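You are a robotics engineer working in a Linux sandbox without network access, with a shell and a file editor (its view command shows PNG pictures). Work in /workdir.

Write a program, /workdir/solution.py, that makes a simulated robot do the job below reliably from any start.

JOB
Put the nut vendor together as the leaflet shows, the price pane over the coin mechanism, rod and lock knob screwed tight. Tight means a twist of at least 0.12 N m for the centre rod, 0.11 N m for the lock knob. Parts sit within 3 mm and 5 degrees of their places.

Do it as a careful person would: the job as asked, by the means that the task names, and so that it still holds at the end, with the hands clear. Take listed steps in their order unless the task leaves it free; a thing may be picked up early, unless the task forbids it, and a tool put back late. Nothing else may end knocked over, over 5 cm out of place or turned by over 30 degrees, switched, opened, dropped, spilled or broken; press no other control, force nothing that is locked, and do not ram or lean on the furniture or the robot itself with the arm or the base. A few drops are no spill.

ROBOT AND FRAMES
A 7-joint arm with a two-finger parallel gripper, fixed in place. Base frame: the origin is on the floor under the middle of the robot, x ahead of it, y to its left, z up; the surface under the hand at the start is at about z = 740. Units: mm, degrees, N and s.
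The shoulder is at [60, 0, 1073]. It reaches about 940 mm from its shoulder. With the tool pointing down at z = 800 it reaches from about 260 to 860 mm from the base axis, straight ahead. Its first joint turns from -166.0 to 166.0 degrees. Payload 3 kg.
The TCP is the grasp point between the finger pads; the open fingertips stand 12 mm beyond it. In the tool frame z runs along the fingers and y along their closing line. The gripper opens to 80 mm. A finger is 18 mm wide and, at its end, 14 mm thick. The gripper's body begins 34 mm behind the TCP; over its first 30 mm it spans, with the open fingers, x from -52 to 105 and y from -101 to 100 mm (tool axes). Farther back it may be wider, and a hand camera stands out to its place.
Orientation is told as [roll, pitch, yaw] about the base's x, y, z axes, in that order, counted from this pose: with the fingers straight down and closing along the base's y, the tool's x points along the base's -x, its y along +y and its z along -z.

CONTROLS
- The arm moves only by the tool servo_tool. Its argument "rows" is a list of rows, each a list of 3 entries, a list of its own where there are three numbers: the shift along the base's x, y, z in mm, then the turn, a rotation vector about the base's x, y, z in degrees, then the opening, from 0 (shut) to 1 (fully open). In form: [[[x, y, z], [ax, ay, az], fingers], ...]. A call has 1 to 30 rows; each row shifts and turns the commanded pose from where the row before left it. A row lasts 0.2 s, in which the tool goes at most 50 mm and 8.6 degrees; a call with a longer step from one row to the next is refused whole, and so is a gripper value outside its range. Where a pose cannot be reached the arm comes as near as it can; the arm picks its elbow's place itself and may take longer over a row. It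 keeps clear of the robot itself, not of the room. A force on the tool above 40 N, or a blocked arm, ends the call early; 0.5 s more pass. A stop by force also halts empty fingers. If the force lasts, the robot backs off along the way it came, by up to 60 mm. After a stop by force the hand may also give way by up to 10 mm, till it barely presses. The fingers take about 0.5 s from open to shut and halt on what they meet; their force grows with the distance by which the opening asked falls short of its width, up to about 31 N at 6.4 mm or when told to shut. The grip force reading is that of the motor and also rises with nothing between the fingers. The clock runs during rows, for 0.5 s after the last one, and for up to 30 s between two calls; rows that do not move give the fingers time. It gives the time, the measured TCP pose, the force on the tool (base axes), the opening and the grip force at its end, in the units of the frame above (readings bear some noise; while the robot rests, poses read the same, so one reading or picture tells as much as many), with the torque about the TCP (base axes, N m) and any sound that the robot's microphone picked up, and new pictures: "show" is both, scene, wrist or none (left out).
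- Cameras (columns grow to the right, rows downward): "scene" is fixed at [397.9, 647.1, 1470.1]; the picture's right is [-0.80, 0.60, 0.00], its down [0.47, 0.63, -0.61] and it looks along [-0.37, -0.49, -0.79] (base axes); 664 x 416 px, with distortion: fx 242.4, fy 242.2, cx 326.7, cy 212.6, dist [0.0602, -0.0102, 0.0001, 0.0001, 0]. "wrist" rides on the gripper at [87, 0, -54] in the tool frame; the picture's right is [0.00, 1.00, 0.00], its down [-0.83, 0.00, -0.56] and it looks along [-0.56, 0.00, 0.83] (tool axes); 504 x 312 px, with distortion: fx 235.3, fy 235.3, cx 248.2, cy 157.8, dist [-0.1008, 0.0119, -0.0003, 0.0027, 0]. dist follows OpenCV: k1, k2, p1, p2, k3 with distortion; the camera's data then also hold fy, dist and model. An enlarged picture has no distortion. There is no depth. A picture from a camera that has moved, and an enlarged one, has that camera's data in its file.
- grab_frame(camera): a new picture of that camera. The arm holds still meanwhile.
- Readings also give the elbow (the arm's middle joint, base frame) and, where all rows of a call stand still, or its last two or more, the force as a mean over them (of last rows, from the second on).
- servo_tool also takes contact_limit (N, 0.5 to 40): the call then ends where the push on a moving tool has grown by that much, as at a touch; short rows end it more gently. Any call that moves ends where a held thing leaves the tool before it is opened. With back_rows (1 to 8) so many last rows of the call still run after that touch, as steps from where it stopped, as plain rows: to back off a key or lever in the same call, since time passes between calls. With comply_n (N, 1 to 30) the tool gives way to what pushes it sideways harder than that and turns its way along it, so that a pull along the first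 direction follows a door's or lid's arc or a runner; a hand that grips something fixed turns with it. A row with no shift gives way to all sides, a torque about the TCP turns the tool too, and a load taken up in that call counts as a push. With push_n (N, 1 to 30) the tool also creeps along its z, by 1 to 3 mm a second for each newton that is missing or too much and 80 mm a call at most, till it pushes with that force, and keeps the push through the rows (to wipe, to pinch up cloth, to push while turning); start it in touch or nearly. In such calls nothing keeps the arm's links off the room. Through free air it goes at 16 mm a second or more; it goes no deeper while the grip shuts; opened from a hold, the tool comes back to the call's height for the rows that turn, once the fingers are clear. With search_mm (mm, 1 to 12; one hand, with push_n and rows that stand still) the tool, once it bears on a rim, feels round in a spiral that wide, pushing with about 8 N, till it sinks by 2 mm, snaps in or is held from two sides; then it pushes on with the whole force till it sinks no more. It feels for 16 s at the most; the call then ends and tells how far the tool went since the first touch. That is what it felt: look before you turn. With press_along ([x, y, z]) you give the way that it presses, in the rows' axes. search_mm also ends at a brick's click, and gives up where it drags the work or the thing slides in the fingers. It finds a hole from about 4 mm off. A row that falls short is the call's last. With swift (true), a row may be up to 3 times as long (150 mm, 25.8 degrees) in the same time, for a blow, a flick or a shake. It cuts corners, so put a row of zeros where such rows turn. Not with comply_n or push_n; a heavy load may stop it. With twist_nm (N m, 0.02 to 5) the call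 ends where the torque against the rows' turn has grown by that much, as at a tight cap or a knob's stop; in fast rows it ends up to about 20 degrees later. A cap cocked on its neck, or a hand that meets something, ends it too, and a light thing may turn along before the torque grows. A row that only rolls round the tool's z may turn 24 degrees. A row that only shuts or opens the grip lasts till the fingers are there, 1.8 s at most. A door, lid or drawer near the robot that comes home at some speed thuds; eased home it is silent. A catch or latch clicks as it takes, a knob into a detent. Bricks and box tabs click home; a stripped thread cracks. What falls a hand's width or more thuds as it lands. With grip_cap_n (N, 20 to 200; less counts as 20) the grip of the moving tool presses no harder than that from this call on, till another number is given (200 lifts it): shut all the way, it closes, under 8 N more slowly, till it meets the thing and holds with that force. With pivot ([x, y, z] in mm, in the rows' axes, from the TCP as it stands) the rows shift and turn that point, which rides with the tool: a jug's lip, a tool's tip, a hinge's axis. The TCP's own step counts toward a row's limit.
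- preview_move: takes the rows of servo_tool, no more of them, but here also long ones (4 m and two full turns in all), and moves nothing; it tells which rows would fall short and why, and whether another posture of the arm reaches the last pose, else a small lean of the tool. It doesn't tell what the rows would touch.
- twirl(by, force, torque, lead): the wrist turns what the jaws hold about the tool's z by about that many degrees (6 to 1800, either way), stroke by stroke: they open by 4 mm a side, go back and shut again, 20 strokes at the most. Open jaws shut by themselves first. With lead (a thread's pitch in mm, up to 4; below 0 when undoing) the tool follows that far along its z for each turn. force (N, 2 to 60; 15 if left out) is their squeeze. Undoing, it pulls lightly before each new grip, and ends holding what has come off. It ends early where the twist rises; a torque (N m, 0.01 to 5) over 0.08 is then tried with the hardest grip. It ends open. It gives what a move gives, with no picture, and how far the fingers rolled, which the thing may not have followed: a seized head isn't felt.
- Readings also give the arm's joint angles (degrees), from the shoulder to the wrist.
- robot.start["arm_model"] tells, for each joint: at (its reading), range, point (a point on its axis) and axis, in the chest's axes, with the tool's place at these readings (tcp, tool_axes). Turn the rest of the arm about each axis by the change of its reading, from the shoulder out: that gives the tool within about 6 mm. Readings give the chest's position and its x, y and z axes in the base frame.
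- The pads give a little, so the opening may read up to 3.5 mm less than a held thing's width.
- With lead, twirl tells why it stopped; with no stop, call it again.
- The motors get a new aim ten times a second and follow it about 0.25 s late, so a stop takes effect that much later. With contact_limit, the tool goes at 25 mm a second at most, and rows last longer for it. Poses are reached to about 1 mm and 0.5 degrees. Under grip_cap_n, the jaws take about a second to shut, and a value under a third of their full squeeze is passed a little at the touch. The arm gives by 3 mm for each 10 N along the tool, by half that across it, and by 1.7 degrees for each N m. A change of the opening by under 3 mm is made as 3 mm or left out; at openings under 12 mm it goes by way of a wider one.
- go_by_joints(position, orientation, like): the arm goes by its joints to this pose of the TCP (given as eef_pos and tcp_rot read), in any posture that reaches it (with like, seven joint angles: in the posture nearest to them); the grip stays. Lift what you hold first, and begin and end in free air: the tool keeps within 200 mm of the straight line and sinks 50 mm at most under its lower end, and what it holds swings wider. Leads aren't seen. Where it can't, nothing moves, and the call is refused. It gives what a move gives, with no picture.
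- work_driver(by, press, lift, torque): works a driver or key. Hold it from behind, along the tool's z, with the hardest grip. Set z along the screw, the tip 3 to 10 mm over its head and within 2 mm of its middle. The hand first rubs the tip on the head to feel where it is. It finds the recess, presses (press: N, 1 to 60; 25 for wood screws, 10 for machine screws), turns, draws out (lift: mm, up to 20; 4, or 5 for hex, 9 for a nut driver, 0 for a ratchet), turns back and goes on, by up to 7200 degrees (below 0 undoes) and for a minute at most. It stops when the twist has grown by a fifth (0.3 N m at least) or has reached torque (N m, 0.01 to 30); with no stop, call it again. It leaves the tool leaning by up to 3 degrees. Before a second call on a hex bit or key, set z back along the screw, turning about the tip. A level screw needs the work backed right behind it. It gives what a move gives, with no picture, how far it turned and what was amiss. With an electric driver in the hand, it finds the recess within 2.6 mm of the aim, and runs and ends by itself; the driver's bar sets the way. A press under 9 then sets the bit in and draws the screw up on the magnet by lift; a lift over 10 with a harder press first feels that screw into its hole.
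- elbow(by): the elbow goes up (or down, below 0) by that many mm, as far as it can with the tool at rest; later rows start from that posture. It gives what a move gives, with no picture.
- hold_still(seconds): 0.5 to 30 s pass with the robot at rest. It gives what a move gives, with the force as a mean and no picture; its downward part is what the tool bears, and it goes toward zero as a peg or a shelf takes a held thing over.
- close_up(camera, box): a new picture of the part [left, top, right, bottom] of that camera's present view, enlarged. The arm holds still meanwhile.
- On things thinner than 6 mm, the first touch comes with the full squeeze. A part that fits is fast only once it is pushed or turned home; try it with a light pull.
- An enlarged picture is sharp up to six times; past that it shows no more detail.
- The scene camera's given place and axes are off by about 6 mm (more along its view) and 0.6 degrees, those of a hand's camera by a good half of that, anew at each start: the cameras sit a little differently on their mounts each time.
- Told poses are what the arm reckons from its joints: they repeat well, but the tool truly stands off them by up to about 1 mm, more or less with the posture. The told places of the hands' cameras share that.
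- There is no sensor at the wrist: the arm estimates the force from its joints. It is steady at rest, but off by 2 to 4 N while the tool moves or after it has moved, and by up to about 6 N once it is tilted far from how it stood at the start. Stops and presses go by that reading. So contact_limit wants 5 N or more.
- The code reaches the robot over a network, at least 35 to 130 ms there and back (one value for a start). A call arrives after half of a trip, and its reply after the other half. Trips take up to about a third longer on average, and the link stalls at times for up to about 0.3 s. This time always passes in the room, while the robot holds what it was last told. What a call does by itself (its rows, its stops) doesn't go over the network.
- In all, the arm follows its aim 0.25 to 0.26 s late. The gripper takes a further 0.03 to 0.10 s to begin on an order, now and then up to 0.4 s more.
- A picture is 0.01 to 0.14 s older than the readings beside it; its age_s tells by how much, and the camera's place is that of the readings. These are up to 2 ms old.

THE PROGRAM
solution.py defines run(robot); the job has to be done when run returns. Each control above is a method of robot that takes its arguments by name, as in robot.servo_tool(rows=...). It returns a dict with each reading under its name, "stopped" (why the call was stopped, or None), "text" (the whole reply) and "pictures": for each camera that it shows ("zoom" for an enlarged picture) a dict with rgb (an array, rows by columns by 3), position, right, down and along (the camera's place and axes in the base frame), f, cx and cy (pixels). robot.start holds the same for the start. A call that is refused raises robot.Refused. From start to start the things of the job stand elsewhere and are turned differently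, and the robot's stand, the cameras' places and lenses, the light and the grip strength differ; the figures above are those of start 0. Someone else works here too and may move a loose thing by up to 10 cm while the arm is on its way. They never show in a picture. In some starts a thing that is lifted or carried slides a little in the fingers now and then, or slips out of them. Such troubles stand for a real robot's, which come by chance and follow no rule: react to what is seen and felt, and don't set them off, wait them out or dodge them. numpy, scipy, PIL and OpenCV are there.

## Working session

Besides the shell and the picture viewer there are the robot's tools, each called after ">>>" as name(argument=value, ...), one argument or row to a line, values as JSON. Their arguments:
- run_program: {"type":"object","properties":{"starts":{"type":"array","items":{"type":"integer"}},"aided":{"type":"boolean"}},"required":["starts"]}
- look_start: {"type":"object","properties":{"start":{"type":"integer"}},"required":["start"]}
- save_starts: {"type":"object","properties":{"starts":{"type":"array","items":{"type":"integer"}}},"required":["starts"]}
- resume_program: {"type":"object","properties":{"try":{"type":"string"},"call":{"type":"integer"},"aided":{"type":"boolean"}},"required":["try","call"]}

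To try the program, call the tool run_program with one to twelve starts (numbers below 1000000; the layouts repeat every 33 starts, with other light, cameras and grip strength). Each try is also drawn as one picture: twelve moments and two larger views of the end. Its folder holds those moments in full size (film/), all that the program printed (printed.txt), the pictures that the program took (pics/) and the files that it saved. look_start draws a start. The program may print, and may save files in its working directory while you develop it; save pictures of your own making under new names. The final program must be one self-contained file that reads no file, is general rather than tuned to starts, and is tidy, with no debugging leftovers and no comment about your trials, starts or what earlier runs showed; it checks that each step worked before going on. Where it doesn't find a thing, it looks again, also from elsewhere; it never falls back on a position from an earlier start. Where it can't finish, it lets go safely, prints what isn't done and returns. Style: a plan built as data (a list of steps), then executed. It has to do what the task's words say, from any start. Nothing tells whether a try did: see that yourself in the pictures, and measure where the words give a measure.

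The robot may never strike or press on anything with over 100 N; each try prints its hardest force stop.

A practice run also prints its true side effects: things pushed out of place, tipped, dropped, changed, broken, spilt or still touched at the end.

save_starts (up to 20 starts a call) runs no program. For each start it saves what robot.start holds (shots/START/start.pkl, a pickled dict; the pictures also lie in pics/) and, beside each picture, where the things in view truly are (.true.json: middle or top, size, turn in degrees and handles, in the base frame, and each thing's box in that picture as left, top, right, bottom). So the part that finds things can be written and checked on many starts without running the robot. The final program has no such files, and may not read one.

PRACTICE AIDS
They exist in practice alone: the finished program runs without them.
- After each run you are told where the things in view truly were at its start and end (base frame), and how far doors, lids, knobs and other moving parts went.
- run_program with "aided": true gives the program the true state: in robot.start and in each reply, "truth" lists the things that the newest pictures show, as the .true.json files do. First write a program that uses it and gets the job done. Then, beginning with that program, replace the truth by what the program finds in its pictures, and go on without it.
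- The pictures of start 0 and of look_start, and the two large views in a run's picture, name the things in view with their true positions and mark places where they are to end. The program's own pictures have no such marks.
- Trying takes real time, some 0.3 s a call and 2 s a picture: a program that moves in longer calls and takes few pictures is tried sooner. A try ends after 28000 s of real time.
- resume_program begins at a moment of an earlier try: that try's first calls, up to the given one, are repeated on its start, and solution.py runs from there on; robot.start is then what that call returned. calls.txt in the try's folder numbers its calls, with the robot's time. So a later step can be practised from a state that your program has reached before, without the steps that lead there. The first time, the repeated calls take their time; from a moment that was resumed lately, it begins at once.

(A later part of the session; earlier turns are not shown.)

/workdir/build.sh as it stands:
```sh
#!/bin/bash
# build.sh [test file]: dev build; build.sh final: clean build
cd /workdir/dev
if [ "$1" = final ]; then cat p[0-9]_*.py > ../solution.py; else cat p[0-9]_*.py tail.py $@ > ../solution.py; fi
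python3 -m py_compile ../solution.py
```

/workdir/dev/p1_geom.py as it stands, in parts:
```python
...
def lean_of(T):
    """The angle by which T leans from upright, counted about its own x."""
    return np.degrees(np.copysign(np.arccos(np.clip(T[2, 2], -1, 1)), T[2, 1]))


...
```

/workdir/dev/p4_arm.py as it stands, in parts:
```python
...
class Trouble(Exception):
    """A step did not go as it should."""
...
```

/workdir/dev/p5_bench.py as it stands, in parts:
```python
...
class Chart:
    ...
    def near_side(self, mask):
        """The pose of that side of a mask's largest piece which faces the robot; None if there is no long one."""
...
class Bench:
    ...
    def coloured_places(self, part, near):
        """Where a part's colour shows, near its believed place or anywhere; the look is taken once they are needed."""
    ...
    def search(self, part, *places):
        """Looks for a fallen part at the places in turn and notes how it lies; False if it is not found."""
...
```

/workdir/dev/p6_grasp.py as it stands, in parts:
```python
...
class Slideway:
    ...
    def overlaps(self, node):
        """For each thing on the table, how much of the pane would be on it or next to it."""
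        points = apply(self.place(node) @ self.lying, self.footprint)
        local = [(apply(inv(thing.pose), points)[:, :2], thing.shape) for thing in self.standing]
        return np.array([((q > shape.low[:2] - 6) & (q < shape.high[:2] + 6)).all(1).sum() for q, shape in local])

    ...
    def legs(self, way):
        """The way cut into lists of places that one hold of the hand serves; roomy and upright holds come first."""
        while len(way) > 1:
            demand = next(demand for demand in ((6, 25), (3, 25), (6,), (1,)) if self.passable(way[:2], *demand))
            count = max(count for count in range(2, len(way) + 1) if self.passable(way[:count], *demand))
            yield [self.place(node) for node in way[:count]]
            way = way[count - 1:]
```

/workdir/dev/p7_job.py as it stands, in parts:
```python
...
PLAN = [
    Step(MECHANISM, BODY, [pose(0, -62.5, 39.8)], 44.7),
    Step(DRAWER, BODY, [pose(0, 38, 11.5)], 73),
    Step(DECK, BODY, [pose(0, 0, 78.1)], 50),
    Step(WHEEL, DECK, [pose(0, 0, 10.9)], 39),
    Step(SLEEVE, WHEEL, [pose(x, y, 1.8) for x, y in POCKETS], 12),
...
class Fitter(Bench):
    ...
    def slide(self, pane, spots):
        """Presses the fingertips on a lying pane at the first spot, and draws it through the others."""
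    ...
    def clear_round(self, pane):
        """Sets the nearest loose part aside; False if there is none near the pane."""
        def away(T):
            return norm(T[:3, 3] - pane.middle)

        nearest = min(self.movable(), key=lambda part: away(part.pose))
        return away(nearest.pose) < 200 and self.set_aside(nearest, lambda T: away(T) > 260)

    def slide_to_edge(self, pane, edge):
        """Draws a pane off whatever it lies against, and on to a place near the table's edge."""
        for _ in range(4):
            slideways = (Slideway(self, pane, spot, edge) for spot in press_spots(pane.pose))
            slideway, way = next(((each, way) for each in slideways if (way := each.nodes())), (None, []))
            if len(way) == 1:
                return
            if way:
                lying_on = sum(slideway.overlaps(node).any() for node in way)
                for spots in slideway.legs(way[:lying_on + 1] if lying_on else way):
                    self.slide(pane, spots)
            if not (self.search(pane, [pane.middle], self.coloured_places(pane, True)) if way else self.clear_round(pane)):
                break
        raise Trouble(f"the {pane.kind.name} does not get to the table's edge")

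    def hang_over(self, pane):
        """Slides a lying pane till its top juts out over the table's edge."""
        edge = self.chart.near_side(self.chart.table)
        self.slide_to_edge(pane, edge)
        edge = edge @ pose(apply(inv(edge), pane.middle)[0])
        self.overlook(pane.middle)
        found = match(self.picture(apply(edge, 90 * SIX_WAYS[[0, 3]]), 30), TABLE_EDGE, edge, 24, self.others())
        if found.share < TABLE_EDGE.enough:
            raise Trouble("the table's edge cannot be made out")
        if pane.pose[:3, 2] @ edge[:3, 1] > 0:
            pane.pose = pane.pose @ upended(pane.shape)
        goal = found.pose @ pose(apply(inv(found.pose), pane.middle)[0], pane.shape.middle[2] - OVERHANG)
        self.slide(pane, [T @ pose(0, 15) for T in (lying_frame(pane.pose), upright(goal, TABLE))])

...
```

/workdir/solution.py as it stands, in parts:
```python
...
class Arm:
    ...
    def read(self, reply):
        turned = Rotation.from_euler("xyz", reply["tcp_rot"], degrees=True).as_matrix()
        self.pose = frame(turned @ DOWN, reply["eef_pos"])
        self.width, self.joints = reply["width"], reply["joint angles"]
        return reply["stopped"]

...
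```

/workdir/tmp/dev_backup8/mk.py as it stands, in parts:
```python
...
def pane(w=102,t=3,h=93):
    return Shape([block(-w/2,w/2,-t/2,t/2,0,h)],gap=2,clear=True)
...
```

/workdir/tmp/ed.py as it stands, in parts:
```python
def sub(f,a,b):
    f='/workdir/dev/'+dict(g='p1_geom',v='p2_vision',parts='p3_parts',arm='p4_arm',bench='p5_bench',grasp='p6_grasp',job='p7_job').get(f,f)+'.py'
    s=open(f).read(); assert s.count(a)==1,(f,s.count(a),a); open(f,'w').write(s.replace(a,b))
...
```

```bash
cd /workdir/dev; cat tail.py t_job.py t_drop.py t_inject.py t_watch.py; cat ../tmp/ed.py; ls ../runs | tail -20
```

```text
# ================================================================ DEV ONLY
import pickle as _pickle, sys as _sys, os as _os, time as _time
_LOG=[]; _T0=_time.time()
def _draw(view,items,others=(),text=None,scale=1):
    im=cv2.resize(np.ascontiguousarray(view.rgb[:,:,::-1]),None,fx=scale,fy=scale,interpolation=cv2.INTER_CUBIC)
    for shape,T in items:
        p,t=view.visible(shape,T,others)
        if not len(p): continue
        at,n=view.lines(T,p,t); off,st=view.edges_near(at,n,1.5)
        for a,o,s in zip(at,off,st):
            q=((a+0.5)*scale-0.5)*16
            cv2.circle(im,(int(q[0]),int(q[1])),10,(0,255,0) if abs(o)<0.9 and s>0.2 else (255,0,255),-1,cv2.LINE_AA,4)
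    if text: cv2.putText(im,text,(3,14),0,0.5,(0,255,255),1)
    return im
def _names(): return {id(v.shape):k for k,v in globals().items() if isinstance(v,Kind) and k!='PRICE_PANE'}|{id(v):'='+k for k,v in globals().items() if isinstance(v,Shape)}
def _items(items):
    n=_names(); return [(n[id(s)],T.copy()) for s,T in items if id(s) in n]
class _Robot:
    def __init__(s,r): s._r=r; s.start=r.start; s.Refused=r.Refused; s.n=0; s.npic=0; s.clock=0
    def __getattr__(s,name):
        f=getattr(s._r,name)
        def g(**k):
            s.n+=1
            try: r=f(**k)
            except s.Refused as e: log('   REFUSED',name,str(e)[:300]); raise
            s.clock=r.get('clock',s.clock)
            if name!='close_up' and 'eef_pos' in r:
                extra=[l for l in r['text'].split('\n') if ':' not in l or l.split(':')[0] not in ('clock','eef_pos','tcp_rot','force','mean force','moment','width','finger_force','joint angles','elbow','chest position','chest axes','stops so far')]
                with open('arm.txt','a') as f_: f_.write(f"{s.n} {r['clock']} {_sys._getframe(4).f_code.co_name}/{_sys._getframe(3).f_code.co_name} {name} {len(k.get('rows',()))} at{r['eef_pos']} rot{r['tcp_rot']} q{np.round(r['joint angles']).astype(int).tolist()} F{r['force']} M{r['moment']} w{r['width']} {' | '.join(extra)[:300]}\n")
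            if r.get('stopped'): log(f'   #{s.n} stop:',r['stopped'][:70])
            if name=='close_up': s.npic+=1; s.last=r['pictures']['zoom']
            return r
        return g
VERBOSE=True
_rd=Arm.read
def _read(self,reply): self.reply=reply; self.force=np.array(reply['force']); return _rd(self,reply)
Arm.read=_read
_lastview=[None]
_pic=Bench.picture
def _picture(self,*a,**k):
    v=_pic(self,*a,**k); v.n=self.robot.n; _lastview[0]=v
    with open('log.pkl','ab') as f: _pickle.dump(dict(n=v.n,pic=self.robot.last,T=self.arm.pose,w=self.arm.width,mount=self.mount,by=_sys._getframe(1).f_code.co_name),f)
    return v
Bench.picture=_picture
def _note(tag,views,shape,prior,others,r,**more):
    name=_names().get(id(shape),'?'); v=views[0]; d=r.pose[:3,3]-prior[:3,3]
    txt=f"{v.n} {tag} {name} {r.share:.2f}/{r.points}"
    log('   ',txt,'at',r.pose[:3,3].round(1),round(yaw_of(r.pose),1),'d',d.round(2),turn_between(prior,r.pose).round(1))
    _os.makedirs('dbg',exist_ok=True); cv2.imwrite(f'dbg/{v.n:04d}_{tag}_{name.strip("=")}.jpg',_draw(v,[(shape,r.pose)],others,txt),[1,92])
    with open('fits.pkl','ab') as f: _pickle.dump(dict(n=[v.n for v in views],tag=tag,name=name,prior=prior,others=_items(others),pose=r.pose,share=r.share,points=r.points,**more),f)
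_match,_fit=match,fit; _depth=[0]
def match(view,kind,rough,span,others=(),**k):
    _depth[0]+=1
    try: r=_match(view,kind,rough,span,others,**k)
    finally: _depth[0]-=1
    _note(_sys._getframe(1).f_code.co_name,[view],kind.shape,rough,others,r,span=span,k=k); return r
def fit(views,shape,prior,slack,others=(),**k):
    r=_fit(views,shape,prior,slack,others,**k)
    if not _depth[0] and _sys._getframe(1).f_code.co_name not in ('look_at_part','look_at_pane'): _note(_sys._getframe(1).f_code.co_name,views,shape,prior,others,r,slack=slack,k=k)
    return r
np.set_printoptions(suppress=True,linewidth=200)

_slip=Fitter.look_in_hand
def _look_in_hand(self,*a):
    prior=self.arm.pose@self.in_hand; _slip(self,*a); T=self.arm.pose@self.in_hand; v=_lastview[0]; o=self.others(self.held)
    p,t=v.visible(self.held.shape,T,o); sh=0
    if len(p): off,st=v.edges_near(*v.lines(T,p,t),1.5); sh=np.mean((abs(off)<0.9)&(st>0.2))
    _note('inhand',[v],self.held.shape,prior,o,Fit(T,sh,len(p)),tool=self.arm.pose)
Fitter.look_in_hand=_look_in_hand
def log(*a):
    with open('log.txt','a') as f: print(*a,file=f)
def _wrap(cls,name,show):
    f=getattr(cls,name)
    def g(self,*a,**k):
        r=f(self,*a,**k); t=show(self,a,r)
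        if t: log(f'  #{self.robot.n} {name}',t)
        return r
    setattr(cls,name,g)
_wrap(Fitter,'approach',lambda b,a,g: g and f"cost {g.cost:.1f} at{g.grip.at} tilt {np.degrees(np.arcsin(g.tool[2,0])):.0f} skew {g.grip.skew} tw {twist(a[0].pose@g.pick):.0f}>{twist(a[1].pose@pose(yaw=g.turn)@g.tool):.0f} st {stretch(a[0].pose@g.pick):.0f} early {g.early}")
_wrap(Fitter,'take',lambda b,a,r: f"width {b.gripped} F{b.arm.force}")
_wrap(Fitter,'insert',lambda b,a,r: f"{'JAM ' if r>2.5 else ''}left {r:.1f} off{a[3]} F{b.arm.force}")
_wrap(Fitter,'sits',lambda b,a,r: str(r))
_wrap(Bench,'seek',lambda b,a,r: f"SEEK {a[0].kind.name} {a[0].middle.round(0)}")
_wrap(Bench,'unwind',lambda b,a,r: str(np.round(b.arm.joints)))
_wrap(Fitter,'set_aside',lambda b,a,r: f"ASIDE {a[0].kind.name} {r} {a[0].middle.round()}")
_wrap(Fitter,'slide_rack',lambda b,a,r: f"SLIDE {(inv(a[0].root.first)@a[0].root.pose)[:2,3].round(1)} {yaw_of(inv(a[0].root.first)@a[0].root.pose):.1f}")
_wrap(Fitter,'mouth',lambda b,a,r: b.held.shape.clear and f"{(inv(a[0].pose)@r)[:2,3].round(2)} {yaw_of(inv(a[0].pose)@r):.2f}")
_wrap(Arm,'land',lambda b,a,r: str(b.error(*a[:2]).round(2)))
_wrap(Bench,'dip_to',lambda b,a,r: (b.headroom(a[0])>15 or not r) and f'{r} {b.headroom(a[0]):.0f}')
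_wrap(Arm,'twirl',lambda b,a,r: f"{r} rolled {b.reply.get('fingers rolled')} at {b.at}")
_ti=Trouble.__init__
def _tinit(self,msg): _ti(self,msg); log('TROUBLE',msg)
Trouble.__init__=_tinit
_se=View.strip_end
def _strip_end(v,point,across,*a):
    e=_se(v,point,across,*a); s=(e-point)@unit(np.cross(point-v.eye,across)); im=np.ascontiguousarray(v.rgb[:,:,::-1]).copy()
    for q,c in ((point,(0,0,255)),(e,(0,255,255))):
        for y in (-3,3): cv2.circle(im,tuple(np.round(v.project(q+y*across)).astype(int).tolist()),2,c,-1)
    cv2.putText(im,f'{v.n} {s:.2f}',(3,14),0,0.5,(0,255,255),1); _os.makedirs('dbg',exist_ok=True); cv2.imwrite(f'dbg/{v.n:04d}_end.jpg',im); log('    end',v.n,round(s,2)); return e
View.strip_end=_strip_end
def _save(b,k):
    ix={id(t):i for i,t in enumerate(b.things)}; names={id(v):n for n,v in globals().items() if isinstance(v,Kind)}
    d=dict(things=[(names[id(t.kind)],t.pose,ix.get(id(t.carrier))) for t in b.things],levels=[t.level for t in b.things],firsts=[t.first for t in b.things],mount=b.mount,camera=b.camera,lens=b.lens,
           aim=b.arm.aim,opening=b.arm.opening,table=b.chart.table,n=b.robot.n,k=k)
    _pickle.dump(d,open(f'state{k}.pkl','wb'))
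def _restore(robot):
    "resume: /workdir/resume.txt holds the path of a state file"
    d=_pickle.load(open(open('/workdir/resume.txt').read().strip(),'rb'))
    r=_Robot(robot); r.n=d['n']; rep=r.hold_still(seconds=0.5)
    r.start=dict(rep,pictures=dict(wrist=d['lens'])); b=Fitter(r)
    b.things=[Thing(globals()[n],T) for n,T,_ in d['things']]
    for t,(_,_,c) in zip(b.things,d['things']): t.carrier=None if c is None else b.things[c]
    for t,z in zip(b.things,d.get('levels') or [t.pose[2,3] for t in b.things]): t.level=z
    for t,T in zip(b.things,d.get('firsts',())): t.first=T
    b.mount=d['mount']; b.camera=d['camera']; b.arm.aim=d['aim']; b.arm.opening=d['opening']
    b.chart=Chart([],d['table']); return b,d['k']
_mf=match_fallen
def match_fallen(views,kind,lean,place,others):
    _depth[0]+=1
    try: r=_mf(views,kind,lean,place,others)
    finally: _depth[0]-=1
    name=_names()[id(kind.shape)]; txt=f"{views[0].n} {name} {lean} {r.share:.2f}/{r.points} lean {lean_of(r.pose):.0f}"
    log('    fallen',txt,(apply(r.pose,kind.shape.middle)-(0,0,TABLE)).round(1),'place',(place[:3,3]-(0,0,TABLE)).round())
    _os.makedirs('dbg',exist_ok=True); cv2.imwrite(f'dbg/{views[0].n:04d}_fallen_{name}_{lean}.jpg',np.hstack([_draw(v,[(kind.shape.all_round,r.pose)],others,txt) for v in views]),[1,92])
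    with open('fits.pkl','ab') as f: _pickle.dump(dict(n=[v.n for v in views],tag='fallen',name=name,lean=lean,prior=place,others=_items(others),pose=r.pose,share=r.share,points=r.points),f)
    return r
_wrap(Bench,'search',lambda b,a,r: f"SEARCH {a[0].kind.name} {r} lean {lean_of(a[0].pose):.0f} {(a[0].middle-(0,0,TABLE)).round()} carrier {a[0].carrier and a[0].carrier.kind.name}")
_ld=Fitter.lay_down
def _lay_down(b,T): log(f'  #{b.robot.n} lay_down lean {lean_of(b.home.pose):.0f}>{lean_of(T):.0f} tilt {np.degrees(np.arcsin((b.home.pose@b.grasp.tool)[2,0])):.0f}>{np.degrees(np.arcsin((T@b.grasp.tool)[2,0])):.0f} grip {b.grasp.grip.at} at',T[:3,3].round()); _ld(b,T)
Fitter.lay_down=_lay_down
def run(robot):
    b=None
    try:
        if robot.start.get('clock',0)<0.5:
            b=Fitter(_Robot(robot)); b.take_stock(); k0=0
            log('mount',b.mount[:3,3].round(2),turn_between(np.eye(4),b.mount).round(2))
        else: b,k0=_restore(robot)
        for k in range(k0,min(len(PLAN),int(open('/workdir/last.txt').read()))):
            _save(b,k); log(f'STEP {k} {PLAN[k].kind.name} after call {b.robot.n} clock {b.robot.clock:.0f} real {_time.time()-_T0:.0f}')
            b.do(PLAN[k],PLAN[k+1:])
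        _save(b,k+1); print('END after call',b.robot.n,'real',round(_time.time()-_T0))
    except Trouble as e: print('GAVE UP at step',k if b.chart and 'k' in dir() else None,e)
    b.stand_clear()
    try:
        t=b.all(BODY)[0]
        b.travel(within_reach(b.aimed(t.middle+(0,0,60),430,0,-5))); cv2.imwrite('end.png',b.picture(np.vstack([t.corners,t.corners+(0,0,120)]),5).rgb[:,:,::-1])
    except Exception as e: print('no end view',e)
def _drop(b,part,rng,dist=None,zs=None):
    "practice only: lets go of a part on its way to the vendor"
    B=b.all(BODY)[0]; z={POST:215,ROD:200,PANE:220,PRICE_PANE:220,KNOB:250,SLEEVE:150,MECHANISM:110,COVER:150,WHEEL:150,DRAWER:110,LID:250,DECK:150}[part.kind]
    g=b.approach(part,Target(None,part.pose,1),[])
    if not g: return False
    b.take(part,g); a=b.arm
    d=B.pose[:3,3]-part.pose[:3,3]; T=shifted(part.pose,d*(1,1,0)); T[2,3]=TABLE+z
    goal=within_reach(pose(*T[:3,3],yaw_of(T)+bearing(T[:3,3])-bearing(part.pose[:3,3]))@inv(b.in_hand)); poses=b.route(goal)
    if not part.shape.tall:
        up=shifted(a.aim,45*UP); tilt=rng.uniform(35,60); T=tool_pose(up[:3,3]+np.r_[rng.normal(0,15,2),0],heading(up),tilt)
        T=T if reachable(T) and stretch(T)<690 else tool_pose(T[:3,3],bearing(T[:3,3])+90,tilt); T=within_reach(shifted(T,max(0,b.headroom(T)-12)*UP)); b.travel(T); a.fingers(g.grip.width+12); log('DROP',part.kind.name,round(tilt)); return True
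    s=25+np.cumsum(norm(np.diff([a.aim[:3,3]]+[p[:3,3] for p in poses],axis=0))); dist=dist or rng.uniform(100,300)
    k=min(int(np.searchsorted(s,dist)),len(poses)-3,26); rows=a.rows(poses[:k+3])
    for r in rows[k:]: r[2]=(g.grip.width+6)/80
    a.call(b.robot.servo_tool,rows=rows); a.aim=a.pose; a.opening=g.grip.width+6
    log('DROP',part.kind.name,'after',round(s[k]),'moved',(poses[k][:3,3]-(b.home.pose@g.tool)[:3,3]).round())
    return True
def run(robot):
    b=Fitter(_Robot(robot)); b.take_stock(); rng=np.random.default_rng(int(robot.start['pictures']['wrist']['f']*1000)); _save(b,0)
    near=lambda k: sorted(b.all(k),key=lambda t:radius(t.middle))
    todo=[*near(KNOB),*near(SLEEVE)[:1],*near(MECHANISM),*near(ROD),*near(POST)[:3]]
    for part in todo:
        target=Target(b.all(BODY)[0],pose(),10); done=''
        try:
            if not _drop(b,part,rng): continue
            b.gripped=1000; b.recover(target); n=b.robot.n
            b.persist(lambda: None,Target(None,pose(),0)); done=f'calls {n}-{b.robot.n}'
        except Trouble as e:
            done='FAILED'; b.recover(target); b.stand_clear(); part.astray=False
        ok=lean_of(part.pose)==0 and done!='FAILED'
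        if not ok: b.things.remove(part)
        log('RESULT',part.kind.name,done,(part.pose[:3,3]-(0,0,TABLE)).round(1),round(lean_of(part.pose))); print(part.kind.name[-6:],done)
_ins=Fitter.insert
def _insert(b,target,turned,early,offset):
    part,a=b.held,b.arm
    if part.shape.clear and target.base.kind is DECK and part in b.todrop:
        b.todrop.remove(part)
        above=shifted(target.pose@pose(yaw=turned),(target.entry+20)*UP)@inv(b.in_hand)
        if a.wound_up(80): b.unwind()
        poses=b.route(b.lookouts(above,target)[0])
        s=25+np.cumsum(norm(np.diff([a.aim[:3,3]]+[p[:3,3] for p in poses],axis=0)))
        dist=min(75+b.rng.exponential(110),s[-1])
        k=min(int(np.searchsorted(s,dist)),len(poses)-1); poses=(poses+[poses[-1]]*3)[:k+2]
        if k>26: a.follow(poses[:k-20]); poses=poses[k-20:]; k=20
        rows=a.rows(poses)
        for r in rows[k:]: r[2]=9/80
        a.call(b.robot.servo_tool,rows=rows); a.aim=a.pose; a.opening=9; a.follow([a.aim]*2); a.fingers(0)
        log('DROP',part.kind.name,'after',round(dist),'of',round(s[-1]),'moved',(poses[k][:3,3]-(b.home.pose@b.grasp.tool)[:3,3]).round(),'call',b.robot.n)
        b.dropped=True
        raise Trouble('injected drop')
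    return _ins(b,target,turned,early,offset)
Fitter.insert=_insert
_rec=Fitter.recover
def _recover(b,target):
    part=b.held; _rec(b,target)
    if b.dropped:
        b.dropped=False; b.count+=1; _save(b,40+b.count); log('STATE',40+b.count,'after call',b.robot.n,'astray',b.things.index(part),'truth',_truth(b,part.middle))
Fitter.recover=_recover
def run(robot):
    b=Fitter(_Robot(robot)); b.dropped=False; b.count=0; b.todrop=[]; b.take_stock(); b.rng=np.random.default_rng(int(robot.start['pictures']['wrist']['f']*1000)+1)
    try:
        for k in range(8):
            _save(b,k); b.do(PLAN[k]._replace(thread=None),PLAN[k+1:])
        b.look_ahead(PLAN[8:])
    except Trouble as e: print('GAVE UP',e); return
    _save(b,8); log(f'STEP 8 after call {b.robot.n}')
    errands=[*b.errands(PLAN[8]),*b.errands(PLAN[9])]; b.todrop=[errands[k][0] for k in (0,2,3)]
    for j,(part,target) in enumerate(errands):
        try: b.persist(functools.partial(b.seat,part,target,[],[]),target); print('OK',j,end='; '); log('STATE DONE',j,b.robot.n)
        except Trouble as e: print('GAVE UP',j,e); b.stand_clear(); break
def _truth(b,near):
    rep=b.robot.grab_frame(camera='scene'); t=rep['truth']; t=t['things'] if isinstance(t,dict) else t
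    cv2.imwrite(f'scene{b.robot.n}.png',rep['pictures']['scene']['rgb'][:,:,::-1])
    t=[x for x in t if 'pane' in x['name'] and 'rack' not in x['name']]
    t=min(t,key=lambda x:norm(np.array(x['centre'])-near),default=None)
    return t and (t['name'],t['centre'],t['yaw'],t['tilt'])
def _tw(name):
    f=getattr(Fitter,name)
    def g(b,pane,*a):
        log(f'  #{b.robot.n} > {name}')
        try: return f(b,pane,*a)
        finally:
            p=b.arm.pose@b.in_hand if b.held else pane.pose
            log(f'  #{b.robot.n} < {name} belief',apply(p,pane.shape.middle).round(1),round(yaw_of(lying_frame(p)),1),'F',b.arm.force,'truth',_truth(b,pane.middle))
    setattr(Fitter,name,g)
for _n in ('slide','reach_under','tip_up','take_fallen','find_pane'): _tw(_n)
def sub(f,a,b):
    f='/workdir/dev/'+dict(g='p1_geom',v='p2_vision',parts='p3_parts',arm='p4_arm',bench='p5_bench',grasp='p6_grasp',job='p7_job').get(f,f)+'.py'
    s=open(f).read(); assert s.count(a)==1,(f,s.count(a),a); open(f,'w').write(s.replace(a,b))
def swap(f,start,end,new):
    f='/workdir/dev/'+dict(g='p1_geom',v='p2_vision',parts='p3_parts',arm='p4_arm',bench='p5_bench',grasp='p6_grasp',job='p7_job').get(f,f)+'.py'
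    s=open(f).read(); assert s.count(start)==1,(f,start); a=s.index(start); b=s.index(end,a+1) if end else len(s); open(f,'w').write(s[:a]+new+s[b:])
046_start12
046_start9
047_start0
047_start2
047_start5
047_start9
048_start12
048_start2
048_start5
048_start9
049_start33
049_start35
049_start38
049_start39
049_start42
049_start45
049_start46
049_start50
049_start51
049_start57
```

```bash
cd /workdir; ./build.sh final; awk 'length>120{print FILENAME": "FNR": "length": "$0}' dev/p[0-9]_*.py; python3 - <<'E'
import ast,re,collections
s=open('/workdir/solution.py').read(); t=ast.parse(s)
names=collections.Counter(re.findall(r'[A-Za-z_]\w*',s))
for n in ast.walk(t):
    if isinstance(n,(ast.FunctionDef,ast.ClassDef)) and names[n.name]<2: print('unused',n.name)
    if isinstance(n,ast.Name) and isinstance(n.ctx,ast.Store) and names[n.id]<2: print('unused var',n.id,n.lineno)
    if isinstance(n,ast.Attribute) and isinstance(n.ctx,ast.Store) and names[n.attr]<2: print('unused attr',n.attr,n.lineno)
for f in ast.walk(t):
    if isinstance(f,ast.FunctionDef):
        used={n.id for n in ast.walk(f) if isinstance(n,ast.Name) and isinstance(n.ctx,ast.Load)}
        for a in f.args.args:
            if a.arg not in used and a.arg!='self': print('unused arg',f.name,a.arg)
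        for n in ast.walk(f):
            if isinstance(n,ast.Name) and isinstance(n.ctx,ast.Store) and n.id not in used and n.id!='_': print('unused local',f.name,n.id)
E
head -c 600 tmp/final_v1.py; python3 -m pyflakes solution.py 2>&1 | head; wc solution.py; cat last.txt; cat tmp/slips.py
```

```text
dev/p6_grasp.py: 280: 122:         """The cheapest way that never moves farther onto anything and soon leaves tight places; None if there is none."""
dev/p7_job.py: 467: 121:             found = self.search(part, [below], self.coloured_places(part, True), back, self.coloured_places(part, False))
dev/p7_job.py: 526: 123:             if not (self.search(pane, [pane.middle], self.coloured_places(pane, True)) if way else self.clear_round(pane)):
unused run
unused local scan score
unused local scan score
import contextlib
import copy
import functools
import itertools
from collections import namedtuple

import cv2
import numpy as np
from scipy.spatial.transform import Rotation

TABLE = 740.0
UP = np.array([0.0, 0.0, 1.0])
SIX_WAYS = np.vstack([np.eye(3), -np.eye(3)])
DICE = np.random.default_rng(0)


# ---------------------------------------------------------------- poses

def pose(x=0.0, y=0.0, z=0.0, yaw=0.0):
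    c, s = np.cos(np.radians(yaw)), np.sin(np.radians(yaw))
    return np.array([[c, -s, 0, x], [s, c, 0, y], [0, 0, 1, z], [0, 0, 0, 1.0]])


def frame(rot=np.eye(3), at=(0, 0, 0)):
  
python3.13: No module named pyflakes
  2354  14698 118131 solution.py
12
import sys,re,os,glob
for d in sorted(sum((glob.glob(f'runs/{a}_start*') for a in sys.argv[1:]),[])):
  if not os.path.exists(d+'/arm.txt'): continue
  L=open(d+'/arm.txt').read().split('\n')
  last=None
  for i,l in enumerate(L):
    m=re.match(r'(\d+) ([\d.]+) (\S+) (\S+) (\d+) at\[(.*?)\].* w([\d.]+)',l)
    if not m: continue
    at=[float(x) for x in m[6].split(',')]
    if m[3] in('close_on/fingers','take/fingers'): last=(int(m[1]),float(m[2]),at,float(m[7]))
    if 'held thing left' in l:
        print(d[5:],m[1],m[3],'w',last[3],'dt',round(float(m[2])-last[1],1),'d',[round(a-b) for a,b in zip(at,last[2])],re.search(r'row \d+',l)[0],'of',m[5],l.split('left the')[1][:150])
```

```bash
cd /workdir; python3 - <<'E'
exec(open('tmp/ed.py').read())
sub('g','import contextlib\n','''"""Puts the nut vendor together.

The hand's camera finds the parts by fitting their edges to its pictures. PLAN lists the steps; each part is taken,
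measured in the hand, lined up over its seat, lowered by touch and then seen to sit. Parts that have been moved or
have fallen are looked for and taken up again.
"""
import contextlib
''')
sub('grasp','"""The cheapest way that never moves farther onto anything and soon leaves tight places; None if there is none."""','"""The cheapest way that never moves farther onto anything and soon leaves tight places, or None."""')
sub('job','''            found = self.search(part, [below], self.coloured_places(part, True), back, self.coloured_places(part, False))
            if not found or lean_of(part.pose) == 0:
''','''            near, anywhere = self.coloured_places(part, True), self.coloured_places(part, False)
            if not self.search(part, [below], near, back, anywhere) or lean_of(part.pose) == 0:
''')
sub('job','''            if way:
                lying_on = sum(slideway.overlaps(node).any() for node in way)
                for spots in slideway.legs(way[:lying_on + 1] if lying_on else way):
                    self.slide(pane, spots)
            if not (self.search(pane, [pane.middle], self.coloured_places(pane, True)) if way else self.clear_round(pane)):
                break
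''','''            if way:
                lying_on = sum(slideway.overlaps(node).any() for node in way)
                for spots in slideway.legs(way[:lying_on + 1] if lying_on else way):
                    self.slide(pane, spots)
                if not self.search(pane, [pane.middle], self.coloured_places(pane, True)):
                    break
            elif not self.clear_round(pane):
                break
''')
sub('job','''        edge = self.chart.near_side(self.chart.table)
        self.slide_to_edge''','''        edge = self.chart.near_side(self.chart.table)
        if edge is None:
            raise Trouble("the table's edge cannot be made out")
        self.slide_to_edge''')
E
cat > dev/t_mix.py <<'E'
_start=int(_os.getcwd().rsplit('start',1)[1].split('/')[0]) if 'start' in _os.getcwd() else -1
def run(robot):
    print('cwd',_os.getcwd()); return _run_job(robot)
E
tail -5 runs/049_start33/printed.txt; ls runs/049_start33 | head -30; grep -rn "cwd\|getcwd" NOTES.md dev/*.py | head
```

```text
OK 0; OK 1; OK 2; GAVE UP 3 the clear pane does not get to the table's edge
arm.txt
calls.txt
dbg
film
film.png
fits.pkl
log.pkl
log.txt
pics
printed.txt
scene351.png
scene364.png
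scene430.png
scene443.png
scene485.png
scene496.png
scene499.png
scene512.png
scene515.png
scene528.png
scene531.png
scene544.png
scene547.png
scene560.png
scene563.png
solution.py
state0.pkl
state1.pkl
state2.pkl
state3.pkl
dev/t_mix.py:1:_start=int(_os.getcwd().rsplit('start',1)[1].split('/')[0]) if 'start' in _os.getcwd() else -1
dev/t_mix.py:3:    print('cwd',_os.getcwd()); return _run_job(robot)
```

```bash
cd /workdir; rm dev/t_mix.py; ./build.sh t_drop.py
```

```text
(no output)
```

>>> run_program(
  starts=[0,5,9,14],
  aided=true,
)

```text
start 0: the program ran to its end; ended at 1869 s after 502 calls; force stops 0; side effects: vd coin on the floor; picture: runs/050_start0/film.png
truly, at the start (base frame, mm): coin drawer middle [486.0, 70.0, 775.0], turned 26.0 degrees; coin mechanism middle [433.0, 140.0, 762.0], turned 10.0 degrees; hopper deck middle [479.0, 472.0, 761.0], turned 42.0 degrees; portion wheel middle [345.0, 214.0, 752.0], turned 84.0 degrees; portion sleeve middle [262.0, 326.0, 750.0], turned 3.0 degrees; portion sleeve middle [184.0, 451.0, 750.0], turned 163.0 degrees; portion sleeve middle [439.0, 605.0, 750.0], turned -40.0 degrees; chute cover middle [307.0, 405.0, 750.0], turned -18.0 degrees; corner post middle [755.0, -18.0, 800.0], turned -76.0 degrees; corner post middle [769.0, -72.0, 800.0], turned -76.0 degrees; corner post middle [804.0, -6.0, 800.0], turned -76.0 degrees; corner post middle [817.0, -60.0, 800.0], turned -76.0 degrees; clear pane middle [792.0, 310.0, 791.0], turned -25.0 degrees; clear pane middle [777.0, 278.0, 791.0], turned -25.0 degrees; clear pane middle [762.0, 245.0, 791.0], turned -25.0 degrees; price pane middle [746.0, 212.0, 791.0], turned -25.0 degrees
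truly, at the end (base frame, mm): coin drawer middle [486.0, 70.0, 775.0], turned 26.0 degrees; hopper deck middle [479.0, 472.0, 761.0], turned 42.0 degrees; portion wheel middle [345.0, 214.0, 752.0], turned 84.0 degrees; portion sleeve middle [589.0, 127.0, 750.0], turned 133.0 degrees; portion sleeve middle [184.0, 451.0, 750.0], turned 163.0 degrees; portion sleeve middle [439.0, 605.0, 750.0], turned -40.0 degrees; chute cover middle [307.0, 405.0, 750.0], turned -18.0 degrees; corner post middle [753.0, 146.0, 759.0], turned -115.0 degrees; corner post middle [770.0, -72.0, 800.0], turned -76.0 degrees; corner post middle [679.0, 95.0, 747.0], turned -147.0 degrees; corner post middle [817.0, -60.0, 800.0], turned -76.0 degrees; clear pane middle [792.0, 310.0, 791.0], turned -25.0 degrees; clear pane middle [777.0, 278.0, 791.0], turned -25.0 degrees; clear pane middle [762.0, 245.0, 791.0], turned -25.0 degrees; price pane middle [747.0, 214.0, 791.0], turned -25.0 degrees; vendor lid middle [284.0, 633.0, 751.0], turned -28.0 degrees
k knob calls 74-132
sleeve calls 144-219
hanism calls 229-290
re rod calls 299-353
post FAILED
post calls 430-436
post FAILED

start 5: the program ran to its end; ended at 1411 s after 405 calls; force stops 0; side effects: none; picture: runs/050_start5/film.png
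truly, at the start (base frame, mm): coin drawer middle [738.0, -199.0, 775.0], turned 87.0 degrees; coin mechanism middle [348.0, -289.0, 762.0], turned 126.0 degrees; hopper deck middle [498.0, 288.0, 761.0], turned -155.0 degrees; portion wheel middle [328.0, -58.0, 752.0], turned 31.0 degrees; portion sleeve middle [445.0, 487.0, 750.0], turned -147.0 degrees; portion sleeve middle [435.0, 579.0, 750.0], turned 82.0 degrees; portion sleeve middle [296.0, 627.0, 750.0], turned -165.0 degrees; chute cover middle [348.0, 412.0, 750.0], turned 25.0 degrees; corner post middle [505.0, -225.0, 800.0], turned -93.0 degrees; corner post middle [502.0, -281.0, 800.0], turned -93.0 degrees; corner post middle [555.0, -228.0, 800.0], turned -93.0 degrees; corner post middle [552.0, -284.0, 800.0], turned -93.0 degrees; clear pane middle [593.0, -70.0, 791.0], turned -95.0 degrees; clear pane middle [557.0, -67.0, 791.0], turned -95.0 degrees; clear pane middle [521.0, -64.0, 791.0], turned -95.0 degrees; price pane middle [486.0, -61.0, 791.0], turned -95.0 degrees
truly, at the end (base frame, mm): coin drawer middle [738.0, -199.0, 775.0], turned 87.0 degrees; hopper deck middle [498.0, 288.0, 761.0], turned -155.0 degrees; portion wheel middle [328.0, -58.0, 752.0], turned 31.0 degrees; portion sleeve middle [349.0, 614.0, 750.0], turned 124.0 degrees; portion sleeve middle [436.0, 581.0, 750.0], turned 81.0 degrees; corner post middle [502.0, -281.0, 800.0], turned -94.0 degrees; corner post middle [481.0, -168.0, 747.0], turned -78.0 degrees; corner post middle [552.0, -284.0, 800.0], turned -93.0 degrees; clear pane middle [593.0, -70.0, 791.0], turned -95.0 degrees; clear pane middle [557.0, -67.0, 791.0], turned -95.0 degrees; clear pane middle [522.0, -64.0, 791.0],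 turned -95.0 degrees; price pane middle [486.0, -61.0, 791.0], turned -95.0 degrees; vendor lid middle [570.0, 541.0, 751.0], turned 168.0 degrees; centre rod middle [453.0, -252.0, 800.0], turned -93.0 degrees; lock knob middle [579.0, -438.0, 750.0], turned 65.0 degrees; post block middle [503.0, -253.0, 750.0], turned -93.0 degrees
k knob calls 66-120
sleeve calls 131-164
hanism calls 175-233
re rod calls 242-248
post calls 257-324
post calls 333-339
post FAILED

start 9: the program ran to its end; ended at 1164 s after 332 calls; force stops 0; side effects: none; picture: runs/050_start9/film.png
truly, at the start (base frame, mm): coin drawer middle [627.0, 26.0, 775.0], turned 21.0 degrees; coin mechanism middle [490.0, 99.0, 762.0], turned 9.0 degrees; hopper deck middle [258.0, 646.0, 761.0], turned -147.0 degrees; portion wheel middle [154.0, 524.0, 752.0], turned 116.0 degrees; portion sleeve middle [79.0, 479.0, 750.0], turned 111.0 degrees; portion sleeve middle [-9.0, 564.0, 750.0], turned -41.0 degrees; portion sleeve middle [-53.0, 680.0, 750.0], turned 164.0 degrees; chute cover middle [-46.0, 826.0, 750.0], turned -36.0 degrees; corner post middle [693.0, 357.0, 800.0], turned -58.0 degrees; corner post middle [722.0, 309.0, 800.0], turned -58.0 degrees; corner post middle [735.0, 383.0, 800.0], turned -58.0 degrees; corner post middle [765.0, 335.0, 800.0], turned -58.0 degrees; clear pane middle [568.0, 421.0, 791.0], turned -47.0 degrees; clear pane middle [541.0, 397.0, 791.0], turned -47.0 degrees; clear pane middle [515.0, 372.0, 791.0], turned -47.0 degrees; price pane middle [488.0, 348.0, 791.0], turned -47.0 degrees
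truly, at the end (base frame, mm): coin drawer middle [627.0, 26.0, 775.0], turned 21.0 degrees; hopper deck middle [258.0, 646.0, 761.0], turned -147.0 degrees; portion wheel middle [154.0, 524.0, 752.0], turned 116.0 degrees; portion sleeve middle [84.0, 556.0, 750.0], turned 113.0 degrees; portion sleeve middle [-9.0, 564.0, 750.0], turned -41.0 degrees; portion sleeve middle [-53.0, 680.0, 750.0], turned 164.0 degrees; chute cover middle [-46.0, 826.0, 750.0], turned -36.0 degrees; corner post middle [638.0, 393.0, 795.0], turned -54.0 degrees; corner post middle [722.0, 309.0, 800.0], turned -57.0 degrees; corner post middle [691.0, 413.0, 795.0], turned -54.0 degrees; corner post middle [765.0, 335.0, 800.0], turned -58.0 degrees; clear pane middle [568.0, 421.0, 791.0], turned -47.0 degrees; clear pane middle [541.0, 397.0, 791.0], turned -47.0 degrees; clear pane middle [515.0, 372.0, 791.0], turned -47.0 degrees; price pane middle [488.0, 348.0, 791.0], turned -47.0 degrees; vendor lid middle [115.0, 763.0, 751.0], turned 19.0 degrees
k knob calls 73-107
sleeve calls 117-133
hanism calls 143-225
re rod calls 235-241
post calls 250-262
post calls 271-279
post calls 288-332

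start 14: the program ran to its end; ended at 1919 s after 573 calls; force stops 0; side effects: vd coin on the floor; picture: runs/050_start14/film.png
truly, at the start (base frame, mm): coin drawer middle [561.0, 97.0, 775.0], turned 129.0 degrees; coin mechanism middle [640.0, -74.0, 762.0], turned -145.0 degrees; hopper deck middle [427.0, 473.0, 761.0], turned -30.0 degrees; portion wheel middle [356.0, 215.0, 752.0], turned 47.0 degrees; portion sleeve middle [300.0, 367.0, 750.0], turned 42.0 degrees; portion sleeve middle [165.0, 439.0, 750.0], turned -39.0 degrees; portion sleeve middle [208.0, 506.0, 750.0], turned -55.0 degrees; chute cover middle [104.0, 627.0, 750.0], turned -111.0 degrees; corner post middle [717.0, 69.0, 800.0], turned -54.0 degrees; corner post middle [750.0, 24.0, 800.0], turned -54.0 degrees; corner post middle [757.0, 98.0, 800.0], turned -54.0 degrees; corner post middle [790.0, 53.0, 800.0], turned -54.0 degrees; clear pane middle [755.0, 277.0, 791.0], turned -55.0 degrees; clear pane middle [726.0, 256.0, 791.0], turned -55.0 degrees; clear pane middle [697.0, 236.0, 791.0], turned -55.0 degrees; price pane middle [667.0, 215.0, 791.0], turned -55.0 degrees
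truly, at the end (base frame, mm): 
k knob FAILED
sleeve calls 142-183
hanism calls 193-279
re rod calls 288-374
post calls 383-476
post calls 485-491
post calls 500-573
```

```bash
cd /workdir; for s in 0 14; do echo == $s; grep -E "DROP|RESULT|TROUBLE|SEARCH|lay_down|stop:" runs/050_start$s/log.txt | cut -c1-170; done
```

```text
== 0
DROP lock knob 49
  #96 search SEARCH lock knob True lean 91 [716. 124.  13.] carrier None
  #102 lay_down lean 91>90 tilt 14>14 grip (0, 0, 9.5) at [110. 678. 753.]
  #114 search SEARCH lock knob True lean 91 [118. 679.  13.] carrier None
  #120 lay_down lean 91>20 tilt 46>-25 grip (0, 0, 11) at [121. 674. 745.]
  #132 search SEARCH lock knob True lean 0 [120. 675.  10.] carrier None
RESULT lock knob calls 74-132 [120.4 674.7   0. ] 0
DROP sleeve 59
  #162 search SEARCH sleeve True lean 180 [240. 431.  10.] carrier None
  #167 lay_down lean 180>-112 tilt 46>-22 grip (0, 0, 15) at [683. 105. 760.]
   #170 stop: stopped in row 11: the force on the tool changed by as much as was ask
  #185 search SEARCH sleeve True lean 78 [677. 104.  13.] carrier None
  #190 lay_down lean 78>78 tilt 14>14 grip (0, 0, 15) at [231. 307. 751.]
   #193 stop: stopped in row 11: the force on the tool changed by as much as was ask
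  #202 search SEARCH sleeve True lean 80 [240. 311.  13.] carrier None
  #207 lay_down lean 80>10 tilt 46>-24 grip (0, 0, 15) at [689. 110. 742.]
   #210 stop: stopped in row 11: the force on the tool changed by as much as was ask
  #219 search SEARCH sleeve True lean 0 [689. 109.  10.] carrier None
RESULT sleeve calls 144-219 [689.  108.8   0. ] 0
DROP coin mechanism 54
  #290 search SEARCH coin mechanism False lean 0 [388. 122.  22.] carrier None
RESULT coin mechanism calls 229-290 [387.8 123.3   0. ] 0
DROP centre rod after 161 moved [ -1.   1. 160.]
  #315 search SEARCH centre rod True lean 90 [763. -57.  27.] carrier None
  #321 lay_down lean 90>90 tilt -24>-24 grip (0, 0, 10) at [-12. 508. 748.]
  #335 search SEARCH centre rod True lean 90 [ 17. 555.   8.] carrier None
  #340 lay_down lean 90>0 tilt 46>-44 grip (0, 0, 71) at [178. 670. 740.]
  #353 search SEARCH centre rod True lean 0 [178. 669.  55.] carrier None
RESULT centre rod calls 299-353 [178.3 669.4   0. ] 0
DROP post after 295 moved [-35.  76. 210.]
  #376 search SEARCH post True lean 77 [757. 141.  19.] carrier None
TROUBLE there is no way to stand the post up
  #384 search SEARCH post True lean 102 [757. 140.  19.] carrier None
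TROUBLE there is no way to stand the post up
  #392 search SEARCH post True lean 77 [757. 141.  19.] carrier None
TROUBLE there is no way to stand the post up
  #400 search SEARCH post True lean 77 [757. 141.  19.] carrier None
TROUBLE there is no way to stand the post up
  #408 search SEARCH post True lean 77 [757. 141.  19.] carrier None
TROUBLE there is no way to stand the post up
  #416 search SEARCH post True lean 77 [757. 141.  19.] carrier None
TROUBLE there is no way to stand the post up
RESULT post FAILED [730.4  94.    6.9] 77
DROP post after 137 moved [ -0.  -1. 135.]
  #436 search SEARCH post True lean 0 [770. -73.  59.] carrier post rack
RESULT post calls 430-436 [769.8 -72.9   4.5] 0
DROP post after 267 moved [-29.  50. 211.]
  #457 search SEARCH post True lean 77 [753. 146.  19.] carrier None
TROUBLE there is no way to stand the post up
  #465 search SEARCH post True lean 77 [753. 146.  19.] carrier None
TROUBLE there is no way to stand the post up
  #473 search SEARCH post True lean 77 [753. 146.  19.] carrier None
TROUBLE there is no way to stand the post up
  #481 search SEARCH post True lean 77 [753. 146.  19.] carrier None
TROUBLE there is no way to stand the post up
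  #489 search SEARCH post True lean 103 [753. 146.  19.] carrier None
TROUBLE there is no way to stand the post up
  #497 search SEARCH post True lean 77 [753. 146.  19.] carrier None
TROUBLE there is no way to stand the post up
RESULT post FAILED [728.1  98.4   6.8] 77
== 14
DROP lock knob 49
  #87 search SEARCH lock knob True lean -179 [796. 203.  10.] carrier None
TROUBLE there is no way to stand the lock knob up
  #95 search SEARCH lock knob True lean 179 [796. 203.  10.] carrier None
TROUBLE there is no way to stand the lock knob up
  #103 search SEARCH lock knob True lean 179 [796. 203.  10.] carrier None
TROUBLE there is no way to stand the lock knob up
  #111 search SEARCH lock knob True lean -179 [796. 203.  10.] carrier None
TROUBLE there is no way to stand the lock knob up
  #119 search SEARCH lock knob True lean -179 [795. 203.  10.] carrier None
TROUBLE there is no way to stand the lock knob up
  #127 search SEARCH lock knob True lean 179 [796. 203.  10.] carrier None
TROUBLE there is no way to stand the lock knob up
RESULT lock knob FAILED [795.5 203.1  19.3] 179
DROP sleeve 59
  #158 search SEARCH sleeve True lean 47 [449. 368.  16.] carrier None
   #172 stop: stopped in row 5: the force on the tool changed by as much as was aske
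TROUBLE the fingers did not close on the sleeve
RESULT sleeve calls 142-183 [453.7 363.1   8.8] 47
DROP coin mechanism 54
  #279 search SEARCH coin mechanism False lean 0 [ 602. -107.   22.] carrier None
RESULT coin mechanism calls 193-279 [ 603.  -107.5    0. ] 0
DROP centre rod after 160 moved [ -0.   0. 160.]
  #304 search SEARCH centre rod True lean 90 [735.  50.  27.] carrier None
  #310 lay_down lean 90>90 tilt -24>-24 grip (0, 0, 10) at [-63. 539. 748.]
  #356 search SEARCH centre rod True lean 91 [-45. 588.   8.] carrier None
  #361 lay_down lean 91>0 tilt 46>-45 grip (0, 0, 71) at [ 60. 680. 740.]
   #363 stop: stopped in row 11: the force on the tool changed by as much as was ask
  #374 search SEARCH centre rod True lean 0 [ 60. 681.  55.] carrier None
RESULT centre rod calls 288-374 [ 60.  681.3   0. ] 0
DROP post after 290 moved [-42.  68. 210.]
  #415 search SEARCH post True lean 90 [643.  82.   7.] carrier None
   #430 stop: stopped in row 5: the force on the tool changed by as much as was aske
  #439 lay_down lean 90>90 tilt -14>-14 grip (0, 0, 84) at [396. 479. 747.]
   #441 stop: stopped in row 11: the force on the tool changed by as much as was ask
  #450 search SEARCH post True lean 90 [427. 525.   7.] carrier None
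  #455 lay_down lean 90>0 tilt 46>-44 grip (0, 0, 100) at [450. 557. 740.]
TROUBLE the robot refused a move (it found no way there; nothing moved)
TROUBLE the robot refused a move (it found no way there; nothing moved)
TROUBLE the robot refused a move (it found no way there; nothing moved)
TROUBLE the robot refused a move (it found no way there; nothing moved)
TROUBLE the robot refused a move (it found no way there; nothing moved)
TROUBLE the robot refused a move (it found no way there; nothing moved)
TROUBLE the robot refused a move (it found no way there; nothing moved)
TROUBLE the robot refused a move (it found no way there; nothing moved)
  #476 search SEARCH post True lean 0 [452. 557.  55.] carrier None
RESULT post calls 383-476 [452.  557.3   0. ] 0
DROP post after 136 moved [ -0.  -0. 136.]
  #491 search SEARCH post True lean 0 [750.  23.  59.] carrier post rack
RESULT post calls 485-491 [750.   22.9   4.5] 0
DROP post after 265 moved [-36.  43. 210.]
  #512 search SEARCH post True lean 91 [667. 183.  25.] carrier None
   #530 stop: stopped in row 5: the force on the tool changed by as much as was aske
   #550 stop: stopped in row 5: the force on the tool changed by as much as was aske
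  #559 lay_down lean 91>0 tilt 46>-45 grip (0, 0, 100) at [446. 460. 740.]
  #573 search SEARCH post True lean 0 [446. 459.  55.] carrier None
RESULT post calls 500-573 [446.1 458.8   0. ] 0
```

```bash
cd /workdir; for s in 5; do echo == $s; grep -E "DROP|RESULT|TROUBLE|SEARCH|lay_down|stop:" runs/050_start$s/log.txt | cut -c1-170; done; grep -rl "vd coin\|vd_coin" --include=*.json --include=*.txt shots runs/04* 2>/dev/null | head
```

```text
== 5
DROP lock knob 49
  #82 search SEARCH lock knob True lean 89 [ 346. -335.   13.] carrier None
  #89 lay_down lean 89>90 tilt -0>-0 grip (0, 0, 9.5) at [ 575. -444.  753.]
  #100 search SEARCH lock knob True lean 91 [ 579. -436.   14.] carrier None
  #106 lay_down lean 91>20 tilt 46>-25 grip (0, 0, 11) at [ 578. -437.  745.]
  #120 search SEARCH lock knob True lean 0 [ 579. -438.   10.] carrier None
RESULT lock knob calls 66-120 [ 579.4 -438.2    0. ] 0
DROP sleeve 59
  #147 search SEARCH sleeve True lean 78 [396. 613.  13.] carrier None
  #152 lay_down lean 78>10 tilt 46>-22 grip (0, 0, 15) at [346. 615. 742.]
   #155 stop: stopped in row 11: the force on the tool changed by as much as was ask
  #164 search SEARCH sleeve True lean 0 [348. 613.  10.] carrier None
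RESULT sleeve calls 131-164 [348.4 613.    0. ] 0
DROP coin mechanism 54
  #195 search SEARCH coin mechanism True lean -90 [ 280. -422.   20.] carrier None
  #201 lay_down lean -90>-90 tilt 0>0 grip (0, 0, 20) at [ 289. -298.  758.]
   #203 stop: stopped in row 11: the force on the tool changed by as much as was ask
  #212 search SEARCH coin mechanism True lean -90 [ 293. -277.   19.] carrier None
  #220 lay_down lean -90>-10 tilt 46>-34 grip (0, 0, 32) at [ 378. -458.  743.]
   #224 stop: stopped in row 11: the force on the tool changed by as much as was ask
  #233 search SEARCH coin mechanism True lean 0 [ 383. -459.   22.] carrier None
RESULT coin mechanism calls 175-233 [ 383.5 -459.6    0. ] 0
DROP centre rod after 161 moved [ -0.  -0. 161.]
  #248 search SEARCH centre rod True lean 0 [ 453. -252.   60.] carrier post rack
RESULT centre rod calls 242-248 [ 453.  -252.3    5. ] 0
DROP post after 295 moved [ 14.  84. 210.]
  #287 search SEARCH post True lean 90 [ 589. -150.    7.] carrier None
  #293 lay_down lean 90>90 tilt 14>14 grip (0, 0, 100) at [ 258. -283.  747.]
   #295 stop: stopped in row 11: the force on the tool changed by as much as was ask
  #306 search SEARCH post True lean 90 [ 287. -330.    7.] carrier None
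  #311 lay_down lean 90>0 tilt 46>-44 grip (0, 0, 84) at [ 280. -381.  740.]
   #313 stop: stopped in row 11: the force on the tool changed by as much as was ask
  #324 search SEARCH post True lean 0 [ 282. -381.   55.] carrier None
RESULT post calls 257-324 [ 281.5 -380.9    0. ] 0
DROP post after 135 moved [  0.   0. 136.]
  #339 search SEARCH post True lean 0 [ 502. -281.   60.] carrier post rack
RESULT post calls 333-339 [ 502.2 -281.3    5. ] 0
DROP post after 266 moved [  2.  57. 211.]
  #360 search SEARCH post True lean 90 [ 480. -168.    7.] carrier None
TROUBLE there is no way to stand the post up
  #368 search SEARCH post True lean 90 [ 480. -169.    7.] carrier None
TROUBLE there is no way to stand the post up
  #376 search SEARCH post True lean 90 [ 480. -168.    7.] carrier None
TROUBLE there is no way to stand the post up
  #384 search SEARCH post True lean 90 [ 480. -168.    7.] carrier None
TROUBLE there is no way to stand the post up
  #392 search SEARCH post True lean 90 [ 480. -168.    7.] carrier None
TROUBLE there is no way to stand the post up
  #400 search SEARCH post True lean 90 [ 480. -169.    8.] carrier None
TROUBLE there is no way to stand the post up
RESULT post FAILED [ 534.1 -157.1    7.9] 90
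```

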